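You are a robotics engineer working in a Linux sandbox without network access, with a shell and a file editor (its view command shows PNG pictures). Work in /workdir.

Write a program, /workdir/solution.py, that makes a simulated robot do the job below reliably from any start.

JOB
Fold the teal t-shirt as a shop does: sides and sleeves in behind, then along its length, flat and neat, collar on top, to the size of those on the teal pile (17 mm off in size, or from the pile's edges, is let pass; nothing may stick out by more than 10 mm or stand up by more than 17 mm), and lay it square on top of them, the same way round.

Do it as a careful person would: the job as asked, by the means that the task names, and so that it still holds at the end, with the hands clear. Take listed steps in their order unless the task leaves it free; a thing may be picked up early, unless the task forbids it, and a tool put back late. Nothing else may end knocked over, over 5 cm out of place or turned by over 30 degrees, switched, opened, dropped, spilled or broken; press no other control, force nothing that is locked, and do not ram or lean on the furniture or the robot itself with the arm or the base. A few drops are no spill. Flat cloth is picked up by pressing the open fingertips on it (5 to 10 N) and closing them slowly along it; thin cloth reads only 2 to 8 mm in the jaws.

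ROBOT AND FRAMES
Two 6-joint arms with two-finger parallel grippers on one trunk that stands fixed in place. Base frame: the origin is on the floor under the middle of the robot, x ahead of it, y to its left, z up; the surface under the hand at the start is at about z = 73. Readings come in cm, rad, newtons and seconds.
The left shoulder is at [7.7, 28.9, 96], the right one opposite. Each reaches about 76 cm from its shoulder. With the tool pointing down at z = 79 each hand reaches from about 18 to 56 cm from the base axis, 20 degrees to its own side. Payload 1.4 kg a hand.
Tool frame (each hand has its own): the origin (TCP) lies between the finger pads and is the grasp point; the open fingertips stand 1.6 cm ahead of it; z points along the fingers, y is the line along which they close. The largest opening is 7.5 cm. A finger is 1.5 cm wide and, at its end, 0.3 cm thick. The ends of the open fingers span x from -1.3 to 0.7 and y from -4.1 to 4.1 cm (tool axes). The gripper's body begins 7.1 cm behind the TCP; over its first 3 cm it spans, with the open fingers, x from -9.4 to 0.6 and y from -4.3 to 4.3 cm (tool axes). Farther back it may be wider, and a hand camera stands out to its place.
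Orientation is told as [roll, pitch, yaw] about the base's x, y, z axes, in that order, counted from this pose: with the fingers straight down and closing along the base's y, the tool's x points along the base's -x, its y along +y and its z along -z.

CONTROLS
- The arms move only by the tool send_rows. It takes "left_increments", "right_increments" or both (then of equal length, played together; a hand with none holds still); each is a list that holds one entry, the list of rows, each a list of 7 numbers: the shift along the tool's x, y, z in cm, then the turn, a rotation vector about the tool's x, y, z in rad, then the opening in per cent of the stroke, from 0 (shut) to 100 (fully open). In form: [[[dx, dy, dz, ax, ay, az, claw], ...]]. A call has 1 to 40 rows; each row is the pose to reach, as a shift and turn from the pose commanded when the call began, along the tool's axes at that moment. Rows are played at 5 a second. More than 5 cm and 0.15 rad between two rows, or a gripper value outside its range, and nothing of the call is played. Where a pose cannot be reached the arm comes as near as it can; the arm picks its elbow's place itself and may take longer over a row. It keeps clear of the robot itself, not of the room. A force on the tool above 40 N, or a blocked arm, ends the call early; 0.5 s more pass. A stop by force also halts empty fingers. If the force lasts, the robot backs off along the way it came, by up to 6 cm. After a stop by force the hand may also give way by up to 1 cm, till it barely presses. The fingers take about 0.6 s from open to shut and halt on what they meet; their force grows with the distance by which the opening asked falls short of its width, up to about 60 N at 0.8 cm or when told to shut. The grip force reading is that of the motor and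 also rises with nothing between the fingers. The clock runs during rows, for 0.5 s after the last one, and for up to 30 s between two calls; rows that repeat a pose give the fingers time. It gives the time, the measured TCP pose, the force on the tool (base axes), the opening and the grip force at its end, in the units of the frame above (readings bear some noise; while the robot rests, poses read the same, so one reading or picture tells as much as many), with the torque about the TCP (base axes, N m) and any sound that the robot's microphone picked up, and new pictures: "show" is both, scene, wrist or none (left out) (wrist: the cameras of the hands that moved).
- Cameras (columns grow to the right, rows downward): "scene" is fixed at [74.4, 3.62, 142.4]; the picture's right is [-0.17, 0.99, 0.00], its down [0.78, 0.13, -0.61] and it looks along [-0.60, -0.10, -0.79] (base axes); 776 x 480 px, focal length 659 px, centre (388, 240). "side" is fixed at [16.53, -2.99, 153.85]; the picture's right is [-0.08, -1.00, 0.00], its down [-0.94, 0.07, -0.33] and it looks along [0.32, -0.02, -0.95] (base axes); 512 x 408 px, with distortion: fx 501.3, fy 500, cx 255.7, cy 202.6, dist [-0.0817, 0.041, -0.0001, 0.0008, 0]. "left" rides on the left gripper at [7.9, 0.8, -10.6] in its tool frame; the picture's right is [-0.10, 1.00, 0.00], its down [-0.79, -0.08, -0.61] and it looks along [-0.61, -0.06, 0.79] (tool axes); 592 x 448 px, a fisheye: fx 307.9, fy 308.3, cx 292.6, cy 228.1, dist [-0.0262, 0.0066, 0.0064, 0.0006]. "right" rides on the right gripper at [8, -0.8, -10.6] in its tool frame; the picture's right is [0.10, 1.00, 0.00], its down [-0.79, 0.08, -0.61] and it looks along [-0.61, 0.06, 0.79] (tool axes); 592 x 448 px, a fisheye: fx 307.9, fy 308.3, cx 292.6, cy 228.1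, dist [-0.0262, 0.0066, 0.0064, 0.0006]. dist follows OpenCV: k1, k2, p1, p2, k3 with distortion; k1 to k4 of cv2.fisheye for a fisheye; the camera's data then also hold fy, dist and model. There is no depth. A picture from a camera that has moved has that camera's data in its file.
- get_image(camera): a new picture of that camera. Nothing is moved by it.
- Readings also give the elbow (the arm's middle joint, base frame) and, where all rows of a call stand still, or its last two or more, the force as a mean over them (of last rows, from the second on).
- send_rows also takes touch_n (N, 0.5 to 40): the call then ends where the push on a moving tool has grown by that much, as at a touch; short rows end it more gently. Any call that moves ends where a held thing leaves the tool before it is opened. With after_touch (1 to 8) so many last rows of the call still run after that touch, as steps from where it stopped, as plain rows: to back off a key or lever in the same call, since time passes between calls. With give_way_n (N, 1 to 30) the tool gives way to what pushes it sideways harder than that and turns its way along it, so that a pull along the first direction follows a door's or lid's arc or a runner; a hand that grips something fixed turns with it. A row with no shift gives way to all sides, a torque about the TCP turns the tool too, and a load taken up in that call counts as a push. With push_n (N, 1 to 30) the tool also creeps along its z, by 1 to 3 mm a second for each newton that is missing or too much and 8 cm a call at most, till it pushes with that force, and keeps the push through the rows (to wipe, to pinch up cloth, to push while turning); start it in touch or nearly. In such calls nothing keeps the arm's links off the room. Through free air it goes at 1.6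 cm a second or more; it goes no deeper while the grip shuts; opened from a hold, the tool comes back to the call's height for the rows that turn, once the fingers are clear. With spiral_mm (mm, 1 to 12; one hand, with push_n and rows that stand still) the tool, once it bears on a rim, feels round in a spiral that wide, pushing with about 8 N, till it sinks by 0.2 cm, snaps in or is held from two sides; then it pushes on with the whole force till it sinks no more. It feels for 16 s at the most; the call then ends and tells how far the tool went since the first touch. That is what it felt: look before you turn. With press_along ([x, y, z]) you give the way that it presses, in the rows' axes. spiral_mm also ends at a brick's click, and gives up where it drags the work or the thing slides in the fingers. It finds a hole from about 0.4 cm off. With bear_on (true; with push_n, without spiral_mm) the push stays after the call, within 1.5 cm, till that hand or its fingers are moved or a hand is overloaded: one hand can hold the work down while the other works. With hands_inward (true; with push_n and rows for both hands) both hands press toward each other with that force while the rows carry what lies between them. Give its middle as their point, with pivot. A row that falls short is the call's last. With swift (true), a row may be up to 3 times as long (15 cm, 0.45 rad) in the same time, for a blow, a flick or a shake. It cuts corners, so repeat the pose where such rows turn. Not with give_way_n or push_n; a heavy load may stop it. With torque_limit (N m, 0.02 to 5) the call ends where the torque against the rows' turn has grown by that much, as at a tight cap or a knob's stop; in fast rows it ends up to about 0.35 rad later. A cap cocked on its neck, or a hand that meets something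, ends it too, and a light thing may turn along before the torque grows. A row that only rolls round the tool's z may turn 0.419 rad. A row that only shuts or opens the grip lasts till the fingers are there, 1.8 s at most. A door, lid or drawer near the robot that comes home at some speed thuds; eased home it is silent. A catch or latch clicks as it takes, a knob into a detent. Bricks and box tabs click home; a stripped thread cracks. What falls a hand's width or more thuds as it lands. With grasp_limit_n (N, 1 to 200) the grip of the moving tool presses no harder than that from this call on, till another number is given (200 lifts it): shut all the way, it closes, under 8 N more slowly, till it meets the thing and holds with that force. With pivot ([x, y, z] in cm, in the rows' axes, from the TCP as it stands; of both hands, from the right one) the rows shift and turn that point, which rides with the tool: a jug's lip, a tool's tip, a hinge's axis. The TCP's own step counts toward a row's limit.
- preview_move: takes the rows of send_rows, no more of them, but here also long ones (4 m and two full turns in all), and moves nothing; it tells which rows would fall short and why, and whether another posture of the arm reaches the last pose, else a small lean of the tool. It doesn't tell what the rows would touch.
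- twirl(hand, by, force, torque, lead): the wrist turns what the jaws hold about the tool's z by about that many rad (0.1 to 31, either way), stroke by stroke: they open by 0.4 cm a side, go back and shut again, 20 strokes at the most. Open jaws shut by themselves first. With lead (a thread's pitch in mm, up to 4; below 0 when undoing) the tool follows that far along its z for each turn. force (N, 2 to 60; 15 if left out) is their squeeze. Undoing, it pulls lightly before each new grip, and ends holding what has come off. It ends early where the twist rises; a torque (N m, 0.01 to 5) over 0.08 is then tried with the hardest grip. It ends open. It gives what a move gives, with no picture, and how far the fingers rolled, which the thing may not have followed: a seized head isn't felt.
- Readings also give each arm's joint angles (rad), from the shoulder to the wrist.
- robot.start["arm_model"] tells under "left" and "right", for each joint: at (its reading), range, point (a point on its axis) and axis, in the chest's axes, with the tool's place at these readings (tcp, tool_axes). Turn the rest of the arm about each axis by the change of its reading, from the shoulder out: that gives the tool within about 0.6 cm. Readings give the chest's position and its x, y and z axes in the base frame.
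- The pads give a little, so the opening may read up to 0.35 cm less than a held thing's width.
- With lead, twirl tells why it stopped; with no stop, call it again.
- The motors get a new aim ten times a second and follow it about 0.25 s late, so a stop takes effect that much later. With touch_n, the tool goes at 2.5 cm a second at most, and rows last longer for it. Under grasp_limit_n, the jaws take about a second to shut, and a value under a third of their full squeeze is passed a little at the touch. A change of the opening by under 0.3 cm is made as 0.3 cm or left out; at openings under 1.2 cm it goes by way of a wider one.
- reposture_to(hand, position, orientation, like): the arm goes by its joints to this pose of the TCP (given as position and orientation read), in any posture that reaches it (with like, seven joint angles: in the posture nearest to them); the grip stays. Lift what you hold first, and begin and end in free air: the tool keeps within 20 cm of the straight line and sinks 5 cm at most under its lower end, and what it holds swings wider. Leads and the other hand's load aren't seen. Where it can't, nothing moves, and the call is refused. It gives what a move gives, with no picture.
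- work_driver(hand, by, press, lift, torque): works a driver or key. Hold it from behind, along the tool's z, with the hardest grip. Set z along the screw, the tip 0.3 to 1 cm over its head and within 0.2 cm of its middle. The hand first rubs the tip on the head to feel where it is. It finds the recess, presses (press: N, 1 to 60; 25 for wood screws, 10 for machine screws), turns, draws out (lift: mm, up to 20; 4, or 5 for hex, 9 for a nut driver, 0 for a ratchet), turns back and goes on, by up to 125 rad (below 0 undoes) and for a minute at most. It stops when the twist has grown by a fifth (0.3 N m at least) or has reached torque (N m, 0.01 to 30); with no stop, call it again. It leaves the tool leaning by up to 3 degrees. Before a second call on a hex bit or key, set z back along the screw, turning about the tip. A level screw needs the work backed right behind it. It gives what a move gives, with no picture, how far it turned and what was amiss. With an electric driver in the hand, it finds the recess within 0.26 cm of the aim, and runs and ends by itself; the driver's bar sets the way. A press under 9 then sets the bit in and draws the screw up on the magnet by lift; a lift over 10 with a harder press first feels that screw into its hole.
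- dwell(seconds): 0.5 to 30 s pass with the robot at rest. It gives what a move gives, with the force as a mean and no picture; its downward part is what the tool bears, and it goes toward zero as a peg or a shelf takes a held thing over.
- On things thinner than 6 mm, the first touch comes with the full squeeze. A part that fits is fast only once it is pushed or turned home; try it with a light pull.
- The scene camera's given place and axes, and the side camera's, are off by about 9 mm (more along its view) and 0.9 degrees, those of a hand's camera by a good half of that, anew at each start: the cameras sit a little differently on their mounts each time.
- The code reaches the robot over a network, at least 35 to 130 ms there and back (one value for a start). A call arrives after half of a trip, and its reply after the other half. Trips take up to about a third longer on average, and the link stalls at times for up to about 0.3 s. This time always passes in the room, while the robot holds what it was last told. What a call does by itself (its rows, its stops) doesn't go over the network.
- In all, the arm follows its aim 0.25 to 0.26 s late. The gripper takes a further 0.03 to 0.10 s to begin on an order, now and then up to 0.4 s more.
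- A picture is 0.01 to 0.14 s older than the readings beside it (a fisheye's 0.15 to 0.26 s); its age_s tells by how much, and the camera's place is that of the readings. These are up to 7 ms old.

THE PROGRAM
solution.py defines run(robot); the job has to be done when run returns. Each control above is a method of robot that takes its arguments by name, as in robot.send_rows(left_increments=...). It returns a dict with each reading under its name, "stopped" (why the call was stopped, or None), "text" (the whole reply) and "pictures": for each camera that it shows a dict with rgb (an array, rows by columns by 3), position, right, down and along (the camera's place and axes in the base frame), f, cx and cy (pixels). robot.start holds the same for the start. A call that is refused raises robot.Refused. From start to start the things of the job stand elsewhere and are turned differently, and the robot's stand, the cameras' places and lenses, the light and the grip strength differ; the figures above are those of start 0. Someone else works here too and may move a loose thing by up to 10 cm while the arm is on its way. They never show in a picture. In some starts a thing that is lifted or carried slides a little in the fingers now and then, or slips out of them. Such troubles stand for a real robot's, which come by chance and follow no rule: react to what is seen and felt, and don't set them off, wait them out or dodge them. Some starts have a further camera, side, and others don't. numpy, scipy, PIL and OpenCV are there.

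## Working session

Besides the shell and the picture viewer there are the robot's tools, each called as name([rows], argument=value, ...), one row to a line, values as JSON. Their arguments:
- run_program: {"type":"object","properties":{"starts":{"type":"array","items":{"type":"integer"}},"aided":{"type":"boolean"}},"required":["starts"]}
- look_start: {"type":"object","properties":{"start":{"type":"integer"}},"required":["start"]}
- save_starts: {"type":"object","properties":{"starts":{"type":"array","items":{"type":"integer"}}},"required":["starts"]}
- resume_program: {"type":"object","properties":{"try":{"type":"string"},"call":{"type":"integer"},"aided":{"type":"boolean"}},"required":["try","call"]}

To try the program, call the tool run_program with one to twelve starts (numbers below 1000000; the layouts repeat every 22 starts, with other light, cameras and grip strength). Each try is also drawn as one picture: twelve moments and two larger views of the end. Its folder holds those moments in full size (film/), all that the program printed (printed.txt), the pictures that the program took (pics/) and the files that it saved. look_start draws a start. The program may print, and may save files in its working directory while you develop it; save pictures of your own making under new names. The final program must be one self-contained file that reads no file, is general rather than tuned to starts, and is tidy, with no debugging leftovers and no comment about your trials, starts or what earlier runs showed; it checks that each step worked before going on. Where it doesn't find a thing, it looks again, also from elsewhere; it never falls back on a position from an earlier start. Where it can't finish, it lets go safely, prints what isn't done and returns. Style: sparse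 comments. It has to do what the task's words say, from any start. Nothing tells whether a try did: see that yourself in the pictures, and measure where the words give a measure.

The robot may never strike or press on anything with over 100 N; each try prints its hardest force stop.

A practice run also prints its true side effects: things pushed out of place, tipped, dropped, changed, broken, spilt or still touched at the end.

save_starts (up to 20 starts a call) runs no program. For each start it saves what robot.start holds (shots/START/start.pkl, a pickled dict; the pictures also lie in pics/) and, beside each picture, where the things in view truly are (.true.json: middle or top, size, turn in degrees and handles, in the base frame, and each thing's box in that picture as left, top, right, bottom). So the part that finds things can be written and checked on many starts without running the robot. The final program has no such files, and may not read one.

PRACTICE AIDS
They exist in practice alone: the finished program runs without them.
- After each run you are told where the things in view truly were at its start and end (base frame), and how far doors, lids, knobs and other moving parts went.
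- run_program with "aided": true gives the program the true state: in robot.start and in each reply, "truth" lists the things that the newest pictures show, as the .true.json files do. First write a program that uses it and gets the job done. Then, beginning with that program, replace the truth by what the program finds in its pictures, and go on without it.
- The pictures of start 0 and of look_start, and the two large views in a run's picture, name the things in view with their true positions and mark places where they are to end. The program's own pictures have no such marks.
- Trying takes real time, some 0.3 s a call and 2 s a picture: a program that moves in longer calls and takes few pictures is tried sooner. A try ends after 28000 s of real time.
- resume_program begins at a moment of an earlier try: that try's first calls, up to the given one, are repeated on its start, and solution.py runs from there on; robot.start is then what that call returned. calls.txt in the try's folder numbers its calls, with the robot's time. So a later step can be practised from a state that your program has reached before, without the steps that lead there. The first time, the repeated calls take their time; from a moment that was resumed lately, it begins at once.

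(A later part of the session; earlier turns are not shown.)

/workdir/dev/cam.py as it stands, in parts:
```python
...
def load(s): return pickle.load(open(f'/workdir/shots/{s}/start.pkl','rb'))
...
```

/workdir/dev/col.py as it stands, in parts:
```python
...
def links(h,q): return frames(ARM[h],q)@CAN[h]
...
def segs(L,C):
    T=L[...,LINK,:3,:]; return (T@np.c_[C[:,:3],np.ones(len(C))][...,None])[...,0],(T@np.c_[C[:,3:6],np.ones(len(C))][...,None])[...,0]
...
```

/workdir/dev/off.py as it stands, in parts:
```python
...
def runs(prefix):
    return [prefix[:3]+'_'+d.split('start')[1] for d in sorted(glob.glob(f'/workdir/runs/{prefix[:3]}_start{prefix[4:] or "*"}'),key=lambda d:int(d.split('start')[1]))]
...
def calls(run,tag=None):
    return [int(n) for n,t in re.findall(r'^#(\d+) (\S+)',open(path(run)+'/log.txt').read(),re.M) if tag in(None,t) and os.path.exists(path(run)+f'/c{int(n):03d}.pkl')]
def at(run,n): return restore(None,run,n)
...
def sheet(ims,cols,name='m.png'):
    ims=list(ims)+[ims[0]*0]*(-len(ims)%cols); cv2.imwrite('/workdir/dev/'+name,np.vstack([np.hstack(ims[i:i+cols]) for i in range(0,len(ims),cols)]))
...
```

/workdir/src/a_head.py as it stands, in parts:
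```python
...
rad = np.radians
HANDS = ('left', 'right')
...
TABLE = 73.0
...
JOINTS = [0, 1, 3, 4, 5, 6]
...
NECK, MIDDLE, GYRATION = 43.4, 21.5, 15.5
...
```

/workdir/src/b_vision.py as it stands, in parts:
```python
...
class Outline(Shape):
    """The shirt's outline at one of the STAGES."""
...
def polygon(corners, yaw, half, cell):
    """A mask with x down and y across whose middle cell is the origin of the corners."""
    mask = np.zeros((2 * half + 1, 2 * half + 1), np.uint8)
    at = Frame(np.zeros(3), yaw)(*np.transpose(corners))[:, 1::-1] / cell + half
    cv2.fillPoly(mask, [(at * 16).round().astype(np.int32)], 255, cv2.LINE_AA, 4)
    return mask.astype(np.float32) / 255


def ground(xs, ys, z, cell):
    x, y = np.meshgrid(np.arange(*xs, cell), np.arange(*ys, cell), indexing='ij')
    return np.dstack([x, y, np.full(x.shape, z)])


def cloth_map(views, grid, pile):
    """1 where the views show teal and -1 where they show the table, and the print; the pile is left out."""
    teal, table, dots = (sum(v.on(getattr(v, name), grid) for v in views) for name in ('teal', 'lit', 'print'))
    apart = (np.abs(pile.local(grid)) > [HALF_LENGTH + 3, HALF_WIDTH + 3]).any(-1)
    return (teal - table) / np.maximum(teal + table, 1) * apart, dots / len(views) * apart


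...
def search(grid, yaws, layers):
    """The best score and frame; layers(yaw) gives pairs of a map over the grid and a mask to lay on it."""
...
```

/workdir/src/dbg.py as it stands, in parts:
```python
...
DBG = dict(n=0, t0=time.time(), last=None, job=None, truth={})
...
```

```bash
cd /workdir && cut -c1-220 runs/035_start45/log.txt | head -40; echo; cut -c1-250 runs/035_start128/log.txt | tail -32; cat runs/035_start128/calls.txt | cut -c1-200; grep -n -B8 -A3 SETBACK runs/035_start124/log.txt | cut -c1-200
```

```text
#1 find_pile t=2.6 real=6  
    l [30.05 42.23 98.87] err [ 0.05  0.23 -0.13] [0.1 0.5 0. ] F [-5.3, -3.9, -4.9] w 0.0 g 43.5
    T [[25.7, -19.2, 73.2], [35.7, 12.6, 73.2], [71.3, 10.3, 73.3], [56.1, -37.8, 73.3]] [72.1, -16.4, 73.2] top 73.8
  FIT find_pile print [48.01 39.79 77.2 ] 8.4 cpu 0.06
      view [-0.    0.    0.38] [-0.8 -2.8  0. ] agree 1.0
      pile true in fit [-0.45 -0.94] -3.4
#2 go_home t=4.9 real=13  
    l [34.88 21.78 98.72] err [-0.12 -0.22 -0.28] [-0.3  0.4 -0.2] F [-7.4, 3.0, -4.9] w 0.0 g 43.5
    r [ 34.76 -22.    99.15] err [-0.24  0.    0.15] [ 0.4  0.1 -0. ] F [-1.6, 0.4, -4.6] w 0.0 g 44.2
    T [[25.7, -19.2, 73.2], [35.7, 12.6, 73.2], [71.3, 10.3, 73.3], [56.1, -37.8, 73.3]] [72.1, -16.4, 73.2] top 73.8
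  FIT find_shirt half [31.44 -2.15 73.  ] -18.6 cpu 0.04
      view [-0.12 -0.67  0.53] [-0.5 -2.  -3.6] agree 0.78
      view [ 0.12  0.67 -0.09] [ 2.1 -2.4 -1.4] agree 0.81
      du [ 0.1 -0.1 -0.   0.   0.  -0.9 -0.1 -0.   0.1  0.1 -0.1 -0.1 -0.  -0.1 -0.1 -0.  -0.3  0.3  0.1  0.   0.   0.2  0.2]
      dv [-0.   0.2  6.   6.1  1.   1.8 -0.  -0.1 -0.   0.  -0.  -0.   0.   0.   0.   0.  -0.1 -0.4 -0.2 -0.2 -0.3 -0.3  0. ]
      neck err [0.45 0.4 ] corners [[-0.0, -18.0], [-0.7, 15.3], [33.8, 24.5], [34.7, -25.9]]
      misfit 137.25
SETBACK Setback('the shirt does not lie flat and neat')
#3 let_go t=7.5 real=17  
    l [ 34.68  21.96 104.62] err [ 0.03 -0.04  0.63] [-1.9 -5.9  0.1] F [-1.1, 0.5, -3.5] w 2.49 g 0.0
    r [ 34.52 -22.04 104.51] err [-0.13 -0.04  0.52] [ 1.7 -5.9  0. ] F [-1.4, -0.6, -3.8] w 2.55 g 0.0
#4 go_home t=8.9 real=24  
    l [34.85 21.93 99.33] err [-0.15 -0.07  0.33] [-0.5 -0.3  0.2] F [4.3, -1.9, 3.3] w 0.0 g 42.4
    r [ 34.97 -21.9   99.43] err [-0.03  0.1   0.43] [ 0.4 -0.8 -0. ] F [4.8, 1.4, 4.0] w 0.0 g 41.6
    T [[25.7, -19.2, 73.2], [35.7, 12.6, 73.2], [71.3, 10.3, 73.3], [56.1, -37.8, 73.3]] [72.1, -16.4, 73.2] top 73.8
  FIT find_shirt half [32.24 -1.54 73.  ] -19.5 cpu 0.04
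      view [-0.11 -0.89  0.5 ] [ 0.2 -1.7 -3.4] agree 0.83
      view [ 0.11  0.89 -0.37] [ 1.7 -3.  -1.7] agree 0.86
      du [-0.1 -0.5 -0.   0.   0.  -1.  -0.  -0.   0.1  0.1 -0.  -0.1 -0.  -0.1 -0.1 -0.  -0.2  0.3  0.   0.   0.   0.3  0.1]
      dv [-0.   5.1  5.5  5.8  0.4  1.  -0.  -0.  -0.  -0.  -0.  -0.  -0.   0.   0.   0.   0.1 -0.3 -0.2 -0.4 -0.6 -0.7  0. ]
      neck err [1.03 0.33] corners [[-0.3, -18.8], [-1.5, 14.5], [32.8, 24.2], [34.6, -26.2]]
      misfit 136.25
SETBACK Setback('the shirt does not lie flat and neat')
#5 let_go t=11.3 real=28  
    l [ 34.61  22.09 104.38] err [-0.04  0.09  0.39] [-1.8 -5.9 -0.1] F [-0.6, 0.6, -3.5] w 2.49 g 0.0
    r [ 34.51 -22.16 104.38] err [-0.14 -0.16  0.39] [ 1.6 -5.6 -0.2] F [-0.2, -0.9, -3.4] w 2.49 g 0.0
#6 go_home t=12.6 real=33  
    l [34.7  22.03 99.44] err [-0.3   0.03  0.44] [-0.3 -0.4 -0.1] F [3.3, -1.1, 3.0] w 0.0 g 40.2
    r [ 34.91 -21.92  99.33] err [-0.09  0.08  0.33] [ 0.2 -0.6  0. ] F [5.6, 1.0, 3.9] w 0.0 g 44.2
    T [[25.7, -19.2, 73.2], [35.7, 12.6, 73.2], [71.3, 10.3, 73.3], [56.1, -37.8, 73.3]] [72.1, -16.4, 73.2] top 73.8

    r [ 34.98 -22.09  99.16] err [-0.02 -0.09  0.16] [ 0.4 -0.3 -0.5] F [0.0, -2.2, -4.1] w 0.0 g 38.6
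    T [[26.4, -15.6, 73.2], [26.7, 17.7, 73.2], [60.9, 25.8, 73.2], [59.7, -24.6, 73.2]] [69.0, 0.4, 73.2] top 73.8
  FIT find_shirt flat [27.1   1.18 73.  ] -1.5 cpu 0.04
      view [0.01 0.21 0.12] [0.2 0.2 0.3] agree 0.97
      view [-0.01 -0.21  0.33] [-0.2 -0.5 -0.2] agree 0.97
      du [ 0.2  0.1  0.   0.  -0.   0.1  0.1 -0.3  0.1 -0.  -0.  -0.  -0.1 -0.  -0.1 -0.1 -0.1 -0.1 -0.1 -0.  -0.  -0.5  0.1  0.1  0.   0.   0.3  0.3]
      dv [ 0.   0.  -0.3 -0.2 -0.   0.   0.2  0.2  0.  -0.  -0.  -0.  -0.   0.  -0.  -0.  -0.1  0.   0.1  0.  -0.  -0.2 -0.2  0.   0.1  0.  -0.   0. ]
      neck err [ 1.43 -0.39] corners [[-0.3, -16.8], [-0.8, 16.5], [33.1, 25.5], [33.3, -24.9]]
      misfit 0.0
#6 fold_side t=18.9 real=101  
    l [59.6  23.56 75.48] err [-0.21 -0.14 -0.22] [ 0.1 -0.2 -0.3] F [2.4, -1.2, 2.8] w 4.49 g 0.0
    r [30.07 16.32 76.05] err [-0.43  0.38  0.35] [0.4 0.4 0.4] F [-8.0, -15.9, 0.9] w 4.52 g 0.0
    T [[26.4, -15.6, 73.2], [26.7, 17.7, 73.2], [60.9, 25.8, 73.2], [59.7, -24.6, 73.2]] [69.0, 0.4, 73.2] top 73.8
  FIT aim flat [26.6   1.22 73.  ] -1.3 cpu 0.06
      view [-0.41  0.46  0.27] [0.1 0.5 0.4] agree 0.96
      view [-0.28 -0.35  0.42] [ 0.  -0.2  0.2] agree 0.96
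      view [ 0.12  0.1  -0.25] [-0.3  1.3  0. ] agree 0.74
      view [ 0.58 -0.21 -0.08] [-0.4  0.3  1.1] agree 0.83
      du [ 0.2  0.1 -0.1 -0.  -0.   0.1  0.1 -0.3  0.2 -0.  -0.  -0.  -0.  -0.1 -0.1 -0.1 -0.1 -0.  -0.1 -0.  -0.  -0.5  0.1  0.1  0.   0.   0.3  0.3]
      dv [ 0.   0.  -0.2 -0.   0.1  0.1  0.1  0.4  0.1 -0.  -0.  -0.   0.   0.  -0.  -0.  -0.1  0.   0.1  0.  -0.  -0.3 -0.3 -0.  -0.  -0.1 -0.1  0. ]
      neck err [ 0.92 -0.19] corners [[0.2, -16.8], [-0.3, 16.5], [33.7, 25.4], [33.7, -25.1]]
#7 pinch t=21.4 real=132  right handan: row 9 (row 9: the arm would meet the robot's body; short by 0.3 cm and 0.0 rad)
    l [58.7 23.8 73.4] err [-0.55 -0.14  0.05] [-0.3  1.2 -0.2] F [-2.0, -1.6, 12.8] w 4.49 g 0.0
    r [29.81 15.83 73.39] err [-0.1  -0.3   0.14] [-0.6  0.4 -0.1] F [3.5, 3.3, 9.6] w 4.52 g 0.5
SETBACK Setback('a pose was out of reach')
#8 let_go t=24.3 real=177  right handan: row 4 (row 4: the arm would meet the robot's body; short by 3.1 cm and 0.035 rad)
    l [58.64 23.5  73.63] err [ 1.38 -0.46 -4.55] [-1.4 -0.9 -0.2] F [11.4, -1.0, 5.7] w 2.5 g 0.8
    r [29.65 15.28 73.35] err [ 0.83 -0.86 -4.92] [-1.3 -0.1 -0. ] F [2.6, 4.2, 10.7] w 2.5 g 1.2
#9 go_home t=25.1 real=193  right handan: row 1 (row 1: the arm would meet the robot's body; short by 3.1 cm and 0.035 rad)
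    l [55.54 23.9  73.89] err [ 20.54   1.9  -25.11] [ -1.7 -11.1  -1.7] F [10.2, -1.4, -1.4] w 2.5 g 0.1
    r [29.13 15.48 73.35] err [ -5.87  37.48 -25.65] [ -3.3  -8.2 -10.6] F [3.3, 3.2, 10.1] w 2.5 g 1.1
    T [[26.1, -15.1, 73.2], [27.4, 17.7, 73.6], [57.5, 25.7, 73.7], [61.2, -23.1, 73.2]] [68.2, 2.7, 73.2] top 74.9
1 2.2 s send_rows
2 4.5 s send_rows
3 7.6 s send_rows
4 11.2 s send_rows
5 14.2 s send_rows
6 18.9 s send_rows
7 21.4 s send_rows
8 24.3 s send_rows
9 25.1 s send_rows
10-    T [[32.5, -31.5, 73.2], [23.6, 0.6, 73.2], [54.8, 18.0, 73.3], [68.1, -30.6, 73.3]] [69.9, -4.0, 73.2] top 73.9
11-  FIT find_shirt half [27.43 -4.6  73.  ] 8.2 cpu 0.04
12-      view [-0.15 -0.01  0.09] [ 3.5 -3.7 -0.6] agree 0.77
13-      view [0.15 0.01 0.29] [ 8.1  1.5 -6. ] agree 0.56
14-      du [ 0.1 -0.6 -0.   0.  -0.  -0.5 -0.  -0.1  0.   0.1  0.1 -0.   0.   0.1 -0.1 -0.3 -0.7 -0.3  0.   0.  -0.   0.4  0.3]
15-      dv [ 0.   1.1  1.4  1.8  2.   1.5 -0.   0.  -0.   0.   0.   0.  -0.  -0.   0.   0.1  0.1 -0.7 -0.2 -0.5 -0.   0.3  0. ]
16-      neck err [0.49 5.61] corners [[1.2, -27.3], [-3.1, 5.7], [30.3, 18.5], [36.5, -31.5]]
17-      misfit 79.75
18:SETBACK Setback('the shirt does not lie flat and neat')
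19-#3 let_go t=7.3 real=16  
20-    l [ 34.56  22.01 104.58] err [-0.09  0.01  0.59] [-1.8 -6.1  0.2] F [-0.8, -0.3, -3.8] w 2.51 g 0.0
21-    r [ 34.38 -22.1  104.35] err [-0.27 -0.1   0.37] [ 1.6 -5.3 -0.1] F [-1.2, -0.9, -4.8] w 2.55 g 0.1
```

```bash
cd /workdir && python3 - <<'E'
import pickle
d=pickle.load(open('runs/035_start128/c009.pkl','rb')); print(d['r']['text'][:1500]); print([k for k in d['r']])
d=pickle.load(open('runs/035_start128/c006.pkl','rb')); 
for h,a in d['arms'].items(): print(h,a['shift'],a['twist'],a['q'],a['aim'])
print(d['r']['right_position'],d['r']['right_orientation'],d['r']['right_elbow'],d['r']['left_elbow'])
E
cat dev/mock2.py; cat > dev/t39.py <<'E'
exec(open('/workdir/dev/off.py').read())
ims=[]
for a in sys.argv[1:]:
    run,n=a.split(':'); J=at(run,int(n))
    for v in J.views:
        im=v.picture['rgb'][...,::-1].copy(); m=np.zeros_like(im); m[v.teal]=(255,200,0); m[v.table]=(0,90,0); m[v.lit]=(0,200,0); m[v.print]=(255,255,255)
        ims+=[cv2.resize(x,None,fx=.6,fy=.6) for x in (im,m)]
sheet(ims,4)
E
python3 dev/t39.py 035_45:2 035_124:2
```

```text
t: 25.1
left_position: [55.14, 23.83, 75.48]
left_orientation: [-0.028, -0.319, -0.039]
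left_contact_force: [10.2, -1.4, -1.4]
left_torque: [-0.16, -0.12, 0.02]
left_width: 2.5
left_grip_force: 0.1
left_joint angles: [0.117, 0.96, 0.0, 1.321, 0.539, 1.567, 0.075]
left_elbow: [29.5, 27.21, 111.1]
right_position: [28.98, 15.67, 74.99]
right_orientation: [-0.026, -0.18, -0.166]
right_contact_force: [3.3, 3.2, 10.1]
right_torque: [-0.12, 0.04, 0.0]
right_width: 2.5
right_grip_force: 1.1
right_joint angles: [1.082, 1.241, 0.0, 0.77, 1.098, 1.749, 1.248]
right_elbow: [18.7, -6.19, 104.49]
right hand out of reach, approached as far as the arm can: row 1 (row 1: the arm would meet the robot's body; short by 3.1 cm and 0.035 rad)
left joints allow a turn about the tool's z of: [2.094, -1.92]
right joints allow a turn about the tool's z of: [0.698, 0.0]
chest position: [0.0, -0.02, 95.99]
chest axes: [[1.0, 0.0, 0.0002], [0.0, 1.0, 0.0001], [-0.0002, -0.0001, 1.0]]
['stopped', 'text', 't', 'left_position', 'left_orientation', 'left_contact_force', 'left_torque', 'left_width', 'left_grip_force', 'left_joint angles', 'left_elbow', 'right_position', 'right_orientation', 'right_contact_force', 'right_torque', 'right_width', 'right_grip_force', 'right_joint angles', 'right_elbow', 'right hand out of reach, approached as far as the arm can', "left joints allow a turn about the tool's z of", "right joints allow a turn about the tool's z of", 'chest position', 'chest axes', 'truth', 'pictures']
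left [0.20483004 0.12932378 0.        ] [0.         0.         0.         0.05549641 0.00019333 0.01289205] [0.12  1.052 1.082 0.634 1.583 0.073] [0.1090972  1.08400114 1.06946126 0.6373658  1.57298413 0.05913622]
right [ 0.20577938 -0.14190254  0.        ] [0.         0.         0.         0.0084323  0.04195471 0.01476222] [1.066 1.246 0.653 1.175 1.724 1.204] [1.06790325 1.26556306 0.65336352 1.18206503 1.74440475 1.21830718]
[29.98, 16.47, 77.74] [0.01, -0.169, -0.145] [19.11, -6.41, 104.4] [30.71, 27.01, 109.09]
import sys,os,pickle,importlib,numpy as np
sys.path[:0]=['/workdir','/workdir/dev']
from cam import load,truth
import solution as S
import col
from g1 import C,BOX
class Mock:
    class Refused(Exception): pass
    def __init__(s,n):
        s.start=load(n%22); t,p=truth(n%22); s.start['truth']=[t]+p; s.A={h:S.Arm(h,s.start) for h in S.HANDS}; s.r=dict(s.start); s.r.pop('truth'); s.r['text']=''
        oc=np.array(t['own_corners']); d=np.array(t['neck'])-oc[:2].mean(0); s.F=S.Frame((*oc[:2].mean(0)[:2],73),np.arctan2(d[1],d[0])); s.stage='flat'; s.P=S.Frame((*p[0]['centre'][:2],77.2),S.rad(p[0]['yaw']+90))
    def send_rows(s,swift=False,show=None,**k):
        L={h:[] for h in S.HANDS}; r=dict(s.r); r['stopped']=None; worst=0; el=9
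        for h,A in s.A.items():
            if h+'_increments' not in k: continue
            rows=np.array(k[h+'_increments'][0]); assert len(rows)<=40 and rows[:,6].min()>=0 and rows[:,6].max()<=100
            full=np.vstack([np.zeros(7),rows]); m=3 if swift else 1
            assert np.linalg.norm(np.diff(full[:,:3],axis=0),axis=1).max()<=5*m
            assert max(np.linalg.norm(S.vec(S.mat(x[3:6]).T@S.mat(y[3:6]))) for x,y in zip(full,full[1:]))<=0.15*m
            p0,R0=A.chain(A.aim)[:2]; p0=p0-R0@S.TIP
            for x in rows:
                R=R0@S.mat(x[3:6]); A.aim=A.solve(p0+R0@x[:3]+R@S.TIP,R,A.aim)[0]; L[h].append(col.links(h,A.aim)); el=min(el,A.aim[2])
                d=A.aim-S.SAG-A.q; A.q=A.q+np.sign(d)*np.maximum(abs(d)-S.FRICTION,0)
            p,R=A.chain(A.q)[:2]
            if p[2]<73.1: A.q=A.solve(np.r_[p[:2],73.1],R,A.q)[0]
            q=np.zeros(7); q[S.JOINTS]=A.q; r[h+'_joint angles']=list(q); r[h+'_width']=max(0.3,rows[-1,6]*0.075); n=len(rows)
        L={h:np.array(L[h] or [col.links(h,A.aim)]) for h,A in s.A.items()}; G=col.gap(L['left'],L['right'],C); S.log(f"gap {G.min():.1f} at {G.argmin()}/{len(G)} stand {min(col.stand(l,C,BOX).min() for l in L.values()):.1f}"+(' swift' if swift else '')+f' elbow {np.degrees(el):.0f}')
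        r['t']=r['t']+n*0.2+0.6; s.r=r; return r
if __name__=='__main__':
  for n in map(int,sys.argv[2:]):
    d=f'/tmp/mock/x_start{n}'; os.makedirs(d,exist_ok=True); os.chdir(d); importlib.reload(S)
    if os.path.exists('log.txt'): os.remove('log.txt')
    M=Mock(n)
    class V:
        def __init__(s,p,arm): s.arm=arm; s.agreement=1; s.moved=np.zeros(6)
    S.View=V; S.Shape.fit=lambda s,*a:s; S.misfit=lambda *a:0; S.Arm.adopt=lambda *a:None; S.pickle=type('p',(),dict(dump=lambda *a:None))
    S.find_shirt=lambda *a:S.Outline(M.stage,M.F); S.find_print=lambda v,near,r,t:near.at(0.5,[-1.5,1.5][n%2],0,0.02) if r==14 else M.P; S.lifted_whole=lambda *a:True
    slid=S.Frame.slid
    def wrap(name,after):
        f=getattr(S.Job,name)
        def g(s,*a,**k): r=f(s,*a,**k); after(); return r
        g.__code__=g.__code__.replace(co_name='go'); setattr(S.Job,name,g)
    def sl(s,t): M.T=slid(s,t); return M.T
    S.Frame.slid=sl
    wrap('drag',lambda:setattr(M,'F',M.T)); wrap('fold_side',lambda:setattr(M,'stage',{'flat':'half','half':'strip'}[M.stage]))
    wrap('fold_length',lambda:(setattr(M,'stage','packet'),setattr(M,'F',S.Frame((73.6,M.F.o[1],73),M.F.yaw+np.pi))))
    wrap('draw_near',lambda:setattr(M,'F',S.Frame((19.3,M.F.o[1],73),M.F.yaw)))
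    wrap('slide',lambda:M.stage=='packet' and setattr(M,'F',S.DBG['job'].beside().at(0.5,0,0,-0.1).at(-S.CENTRE,0)))
    rows0=S.Arm.rows
    def rows(s,path):
        q=s.q; w=0
        for st in path: q,e=s.solve(st.tip,st.R,q); w=max(w,e)
        if w>0.3: S.log(f'lean {np.degrees(w/3):.0f}')
        return rows0(s,path)
    S.Arm.rows=rows
    if hasattr(S,'mock_patch'): S.mock_patch(M)
    S.run(M); T=open('log.txt').read().split('\n'); g=''; out=[]; le=''
    for l in T:
        if l.startswith('gap'): g=l
        elif l.startswith('lean'): le+=' '+l
        elif l.startswith('#'):
            w=g.split()
            if sys.argv[1]=='v' or le or float(w[1])<1.5 or float(w[5])<1 or float(w[-1])<33: out.append(l.split(' real')[0]+' '+g+le)
            le=''; last=l
        elif l and not l.startswith('    ') and not l.startswith('{') and not l.startswith('REL'): out.append(l)
    print('==',n,last.split(' real')[0]); print('\n'.join(out))
```

View /workdir/dev/m.png

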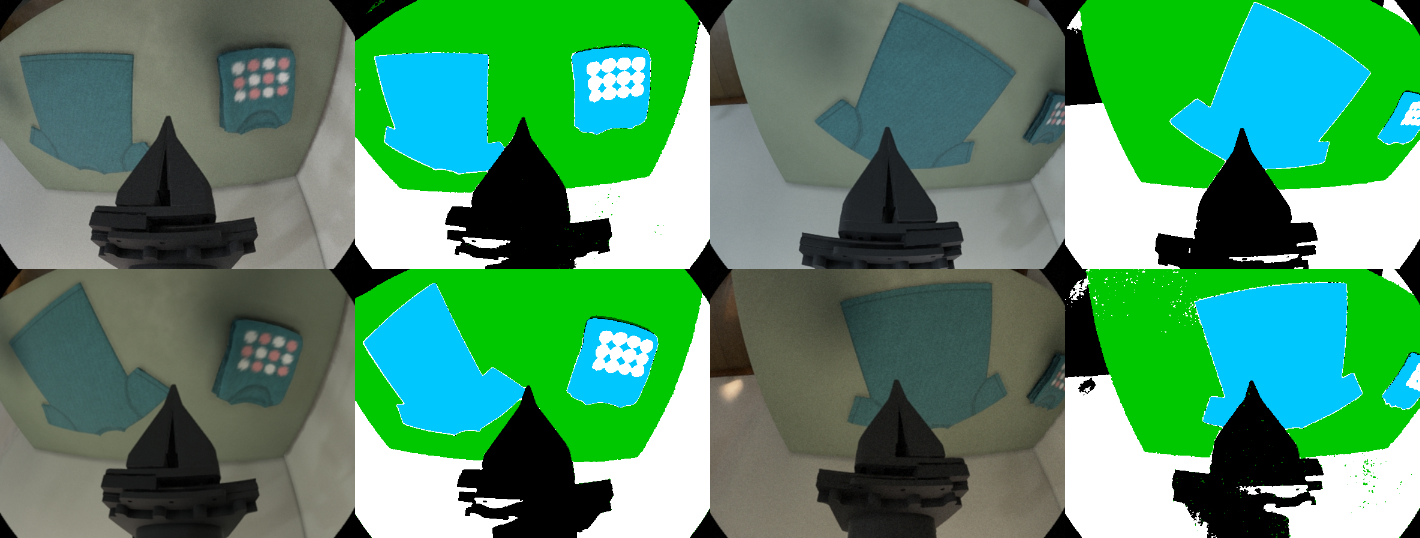

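```bash
cd /workdir && cat > dev/t40.py <<'E'
exec(open('/workdir/dev/off.py').read())
ims=[]
for a in sys.argv[1:]:
    run,n=a.split(':'); J=at(run,int(n)); grid = ground((5, 95), (-55, 70), TABLE + 1, 1.)
    cloth,dots=cloth_map(J.views,grid,J.pile); im=cv2.resize(((cloth+1)*127).astype(np.uint8),None,fx=4,fy=4,interpolation=0); im=cv2.cvtColor(im,cv2.COLOR_GRAY2BGR)
    for st,c in (('flat',(0,0,255)),('half',(0,255,0))):
        corners=Outline(st,None).nominal-[MIDDLE,0]
        sc,F=search(grid,rad(np.arange(-48,49,3)),lambda yaw:[(cloth,polygon(corners,yaw,31,1.))]); print(a,st,sc,F.o,np.degrees(F.yaw))
        p=F(*corners.T); cv2.polylines(im,[np.c_[(p[:,1]+55.5)*4,(p[:,0]-4.5)*4].astype(np.int32)],True,c,1)
    ims.append(im)
sheet(ims,2)
E
python3 dev/t40.py 035_45:2 035_124:2; cat dev/col.py | head -60; grep -n "BOX" dev/g1.py
```

```text
035_45:2 flat 968.01807 [49. -9. 74.] -14.999999999999998
035_45:2 half 999.7187 [49. -4. 74.] -6.000000000000001
035_124:2 flat 1019.984 [48. -9. 74.] 14.999999999999998
035_124:2 half 1026.1699 [45. -4. 74.] 21.0
import sys,re; sys.path.insert(0,'/workdir/dev')
from lib2 import *
from cam import load
ARM={h:Arm(h,load(9)) for h in HANDS}
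def frames(A,q):
    R=np.eye(3); t=np.zeros(3); out=[]
    for i in range(6):
        Q=mat(A.ax[i]*(q[i]-A.at[i])); t=t+R@(A.pt[i]-Q@A.pt[i]); R=R@Q; T=np.eye(4); T[:3,:3]=R; T[:3,3]=t; out.append(T)
    return np.array(out)
CAN={}
for h,A in ARM.items():
    q,_=A.ik(np.array([45,A.base[1],73.]),tool(0)); M=np.eye(4); M[1,3]=A.base[1]; M[1,1]=1 if h=='left' else -1
    CAN[h]=np.linalg.inv(frames(A,q))@M
def links(h,q): return frames(ARM[h],q)@CAN[h]
LINK=np.array([1,2,2,3,3,4,5,5,5,5])
C0=np.array([[8,0,96,28.7,0,112.4,5],[28.7,0,112.4,33,0,116,4.5],[33,0,116,49.75,0,98.6,4.5],[55,0,91.2,58,0,91.2,4],[50,0,98.6,56,0,97,4],[49.75,0,92,49.75,0,87,4],[50,-4,82.5,50,4,82.5,4.5],[37,0.8,85.2,36,0.8,86,3.5],[45,0,74.5,48,0,80,2],[38,0,86,46,0,85,2.5]],float)
def segs(L,C):
    T=L[...,LINK,:3,:]; return (T@np.c_[C[:,:3],np.ones(len(C))][...,None])[...,0],(T@np.c_[C[:,3:6],np.ones(len(C))][...,None])[...,0]
def gap(La,Lb,C,full=False):
    a,b=segs(La,C); c,d=segs(Lb,C); a,b=a[...,:,None,:],b[...,:,None,:]; c,d=c[...,None,:,:],d[...,None,:,:]
    u,v,w=b-a,d-c,a-c; dot=lambda x,y:(x*y).sum(-1); A,B,E,Cc,F=dot(u,u),dot(u,v),dot(v,v),dot(u,w),dot(v,w)
    s=np.clip((B*F-Cc*E)/(A*E-B*B+1e-6),0,1); t=np.clip((B*s+F)/(E+1e-9),0,1); s=np.clip((B*t-Cc)/(A+1e-9),0,1)
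    D=np.linalg.norm(w+s[...,None]*u-t[...,None]*v,axis=-1)-C[:,6][:,None]-C[:,6][None]
    return D if full else D.min((-1,-2))
def stand(L,C,box):
    a,b=segs(L,C); P=a[...,None,:]+(b-a)[...,None,:]*np.linspace(0,1,4)[:,None]; dx,dz=P[...,0]-box[0],P[...,2]-box[1]
    D=np.hypot(np.hypot(np.maximum(dx,0),np.maximum(dz,0)),np.maximum(np.abs(P[...,1])-43.5,0))+(np.abs(P[...,1])<43.5)*np.minimum(np.maximum(dx,dz),0)-C[:,6][:,None]
    return D[...,3:,:].min((-1,-2))
if __name__=='__main__':
    import collections
    B={'arm':[],'body':[]}; FREE=[]; cnt=collections.Counter()
    for s in (9,31,53,8):
        for d in pickle.load(open(f'runs/008_start{s}/D.pkl','rb')):
            m=sorted((int(a),w) for a,w in re.findall(r'\(row (\d+): ([^;]*);',d['text']))
            L=lambda i:[links(h,ARM[h].ik(*d['P'][h][i],ARM[h].at)[0]) for h in HANDS]
            cnt[d['k'],m[0][1] if m else 'free',bool(m and m[0][0]>4)]+=1
            if not m: FREE.append(L(-1)); continue
            i,w=m[0]
            if i>4 and 'other arm' in w: B['arm'].append((L(i-2),L(i-1)))
            if i>3 and 'body' in w: B['body'].append((L(i-2),L(i-1),s))
    print(cnt); X=np.array(B['arm']); FREE=np.array(FREE); Y=np.array([x[:2] for x in B['body']])
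    def res(x):
        C=x[:-2].reshape(-1,7); g=gap(X[:,:,0],X[:,:,1],C); k=np.minimum(stand(Y[:,:,0],C,x[-2:]),stand(Y[:,:,1],C,x[-2:]))
        return np.r_[g.mean(1),k.mean(1),np.minimum(0,gap(FREE[:,0],FREE[:,1],C)),0.25*(C-C0).ravel(),0.3*(x[-2:]-[15,85])]
    x=np.r_[C0.ravel(),15,85]; print(res(x)[:len(X)].mean(),res(x)[:len(X)].std())
    x=least_squares(res,x,loss='soft_l1',f_scale=0.5,max_nfev=40).x; r=res(x)
    print(x[:-2].reshape(-1,7),x[-2:]); print(len(X),np.percentile(r[:len(X)],[1,10,50,90,99]),len(Y),np.percentile(r[len(X):len(X)+len(Y)],[1,10,50,90,99]))
    np.save('dev/caps.npy',x)
    D=gap(X[:,1,0],X[:,1,1],x[:-2].reshape(-1,7),True).reshape(len(X),-1).argmin(1); print(collections.Counter(tuple(sorted(divmod(int(k),10))) for k in D))
4:x=np.load('/workdir/dev/caps.npy'); C=x[:-2].reshape(-1,7); BOX=x[-2:]
27:            L=post('right',S(2.5,14.5,0),S.tool(8,0)); out+=' pinch '+('far' if L is None else f'{gap(Ls[0][0],L,C):.1f}/{stand(L,C,BOX):.1f}')
33:                        if L is not None and stand(L,C,BOX)>1: best=max(best,(round(float(gap(l[0],L,C)),1),f,r))
```

View /workdir/dev/m.png

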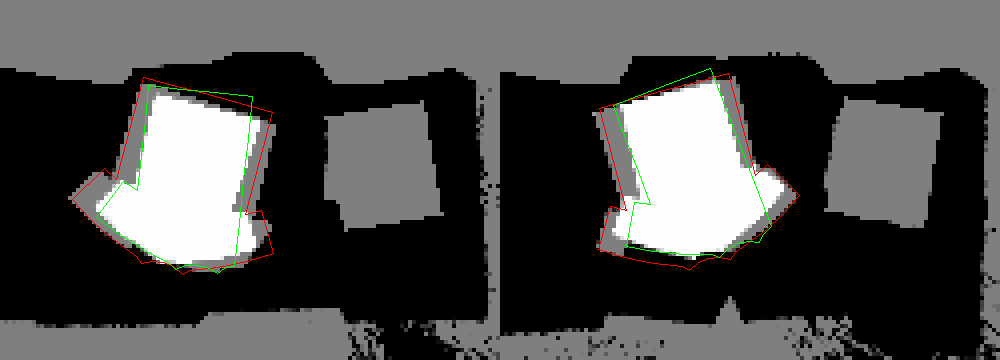

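```bash
cd /workdir && cat > dev/t41.py <<'E'
exec(open('/workdir/dev/off.py').read())
os.chdir('/workdir')
import col
from g1 import C,BOX
np.set_printoptions(precision=2, suppress=True, linewidth=200)
print(BOX); print(C)
def parts(h,q):
    L=col.links(h,q); a,b=col.segs(L,C); P=a[...,None,:]+(b-a)[...,None,:]*np.linspace(0,1,4)[:,None]; dx,dz=P[...,0]-BOX[0],P[...,2]-BOX[1]
    return (np.hypot(np.maximum(dx,0),np.maximum(dz,0))-C[:,6][:,None]).min(1),a,b
J=at('035_128',9); r=DBG['last']; q=np.array(r['right_joint angles'])[JOINTS]; d,a,b=parts('right',q); print(d); print(np.c_[a,b])
for run in runs('034')+runs('035'):
    out=[]
    for n in calls(run,'fold_side'):
        J=at(run,n); r=DBG['last']
        h=min(HANDS,key=lambda h:r[h+'_position'][0]); out.append(f"{h[0]} {np.array(r[h+'_position'])} {np.degrees(r[h+'_orientation']).round(0)} {parts(h,np.array(r[h+'_joint angles'])[JOINTS])[0][3:].min():.1f}")
    print(run,' | '.join(out))
E
python3 dev/t41.py
```

```text
[16.21 85.86]
[[  7.98   0.03  96.03  28.58   0.15 112.55   4.72]
 [ 29.78  -0.82 112.53  33.     0.   116.     5.  ]
 [ 33.52   1.1  116.37  50.29  -0.87  98.61   4.09]
 [ 56.19  -0.08  92.69  56.43   0.08  90.58   3.32]
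 [ 50.23  -1.96  97.29  56.27   0.78  94.23   2.99]
 [ 50.44   0.03  90.54  49.19   0.35  90.29   3.24]
 [ 51.    -5.    82.    51.     5.    82.     3.  ]
 [ 41.07   0.49  86.55  36.12   0.58  86.8    1.2 ]
 [ 45.     0.    74.    48.     0.    80.     1.5 ]
 [ 38.     0.    86.    46.     0.    85.     1.2 ]]
[ 5.46 14.32 15.28 15.03 14.64 12.12 13.13  0.42 11.03  2.48]
[[  6.96 -28.26  96.03  18.78  -6.28 104.67]
 [ 18.42  -4.89 105.05  19.95  -3.78 109.47]
 [ 21.08  -3.99 110.    29.74  16.5   99.72]
 [ 33.32  21.53  93.81  33.6   21.72  91.71]
 [ 28.79  17.02  98.22  34.09  21.15  95.36]
 [ 30.85  16.41  91.49  30.58  15.14  91.27]
 [ 34.03  20.07  83.16  32.33  10.22  83.41]
 [ 22.68  16.54  86.    17.82  17.26  85.37]
 [ 28.73  15.69  74.35  30.62  15.53  80.79]
 [ 19.88  17.49  84.9   27.82  16.13  85.35]]
034_0 r [29.83 15.27 77.35] [ 0. -4. -5.] 3.4 | l [ 30.07 -14.43  77.68] [-0. -1.  6.] 4.7
034_25 r [30.75 16.65 78.2 ] [ -2. -13.  -9.] 2.4 | l [ 28.3  -13.42  77.45] [-1.  1.  6.] 3.7
034_48 r [29.76 15.43 77.55] [ 1. -4. -7.] 3.6 | l [ 28.73 -14.17  77.66] [2. 1. 8.] 4.2
034_77 r [29.73 15.17 77.68] [ -3. -13.  -7.] 1.2 | l [ 30.37 -14.75  77.59] [-3.  1. 11.] 5.3
034_100 r [29.89 15.2  77.59] [ -2. -10. -10.] 2.3 | l [ 29.18 -12.97  77.59] [ 1. -2.  6.] 3.7
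034_129 r [30.04 14.51 77.41] [ 3.  1. -7.] 4.9 | l [ 28.87 -14.8   77.59] [ 3. -5.  7.] 2.7
034_149 r [29.65 14.91 77.91] [-3. -9. -5.] 2.4 | l [ 29.31 -14.41  77.5 ] [ 0. -1.  9.] 4.1
034_175 r [30.32 15.31 77.68] [  0.  -6. -11.] 3.6 | l [ 29.93 -14.54  77.66] [ 1. -4. 10.] 3.8
034_184 r [29.66 15.03 77.63] [ -3. -10. -10.] 1.9 | l [ 28.1  -12.88  77.52] [ 1. -0.  5.] 3.4
034_207 r [30.01 15.79 77.69] [ 1. -6. -9.] 3.3 | l [ 28.39 -12.23  77.58] [4. 2. 5.] 4.2
034_235 r [30.23 13.65 77.73] [ 0.  0. -8.] 5.2 | l [ 29.62 -15.71  77.6 ] [  3. -12.  11.] 1.4
034_247 r [29.58 15.24 77.53] [-2. -9. -5.] 2.2 | l [ 29.37 -13.65  77.48] [ 3. -0.  8.] 4.3
035_2 r [30.33 15.3  77.74] [ -2. -10.  -7.] 2.6 | l [ 27.91 -13.7   77.73] [0. 1. 8.] 3.9
035_20 r [30.06 15.09 77.4 ] [ -0.  -2. -11.] 4.4 | l [ 29.94 -14.61  77.68] [ 0. -1. 10.] 4.5
035_45 
035_72 r [30.22 14.62 77.21] [ 4. -1. -9.] 4.4 | l [ 29.36 -13.96  77.54] [ 4. -4.  9.] 3.4
035_73 r [29.7  15.52 77.67] [ 1. -2. -7.] 4.1 | l [ 30.45 -14.77  77.56] [ 2. -9.  8.] 2.9
035_76 r [29.99 14.18 77.47] [-1. -1. -7.] 4.4 | l [ 28.87 -15.1   77.62] [ 0. -3.  5.] 3.4
035_77 r [29.86 15.35 77.72] [ -4. -14.  -7.] 1.3 | l [ 29.84 -14.31  77.11] [-2.  1. 10.] 4.7
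035_79 r [30.26 15.83 77.29] [  1.  -4. -10.] 3.8 | l [ 29.78 -14.57  77.58] [-1. -1. 11.] 4.3
035_100 r [30.14 15.44 77.53] [ -2. -10. -11.] 2.5 | l [ 30.09 -14.5   77.55] [ 1. -2.  8.] 4.4
035_124 r [29.71 14.98 77.58] [-3. -9. -5.] 2.1 | l [ 29.19 -14.65  77.56] [ 1. -3.  6.] 3.5
035_126 r [29.59 14.79 77.7 ] [-2. -9. -5.] 2.4 | l [ 29.24 -14.53  77.69] [ 3. -6. 12.] 2.9
035_128 r [29.98 16.47 77.74] [  1. -10.  -8.] 2.3
```

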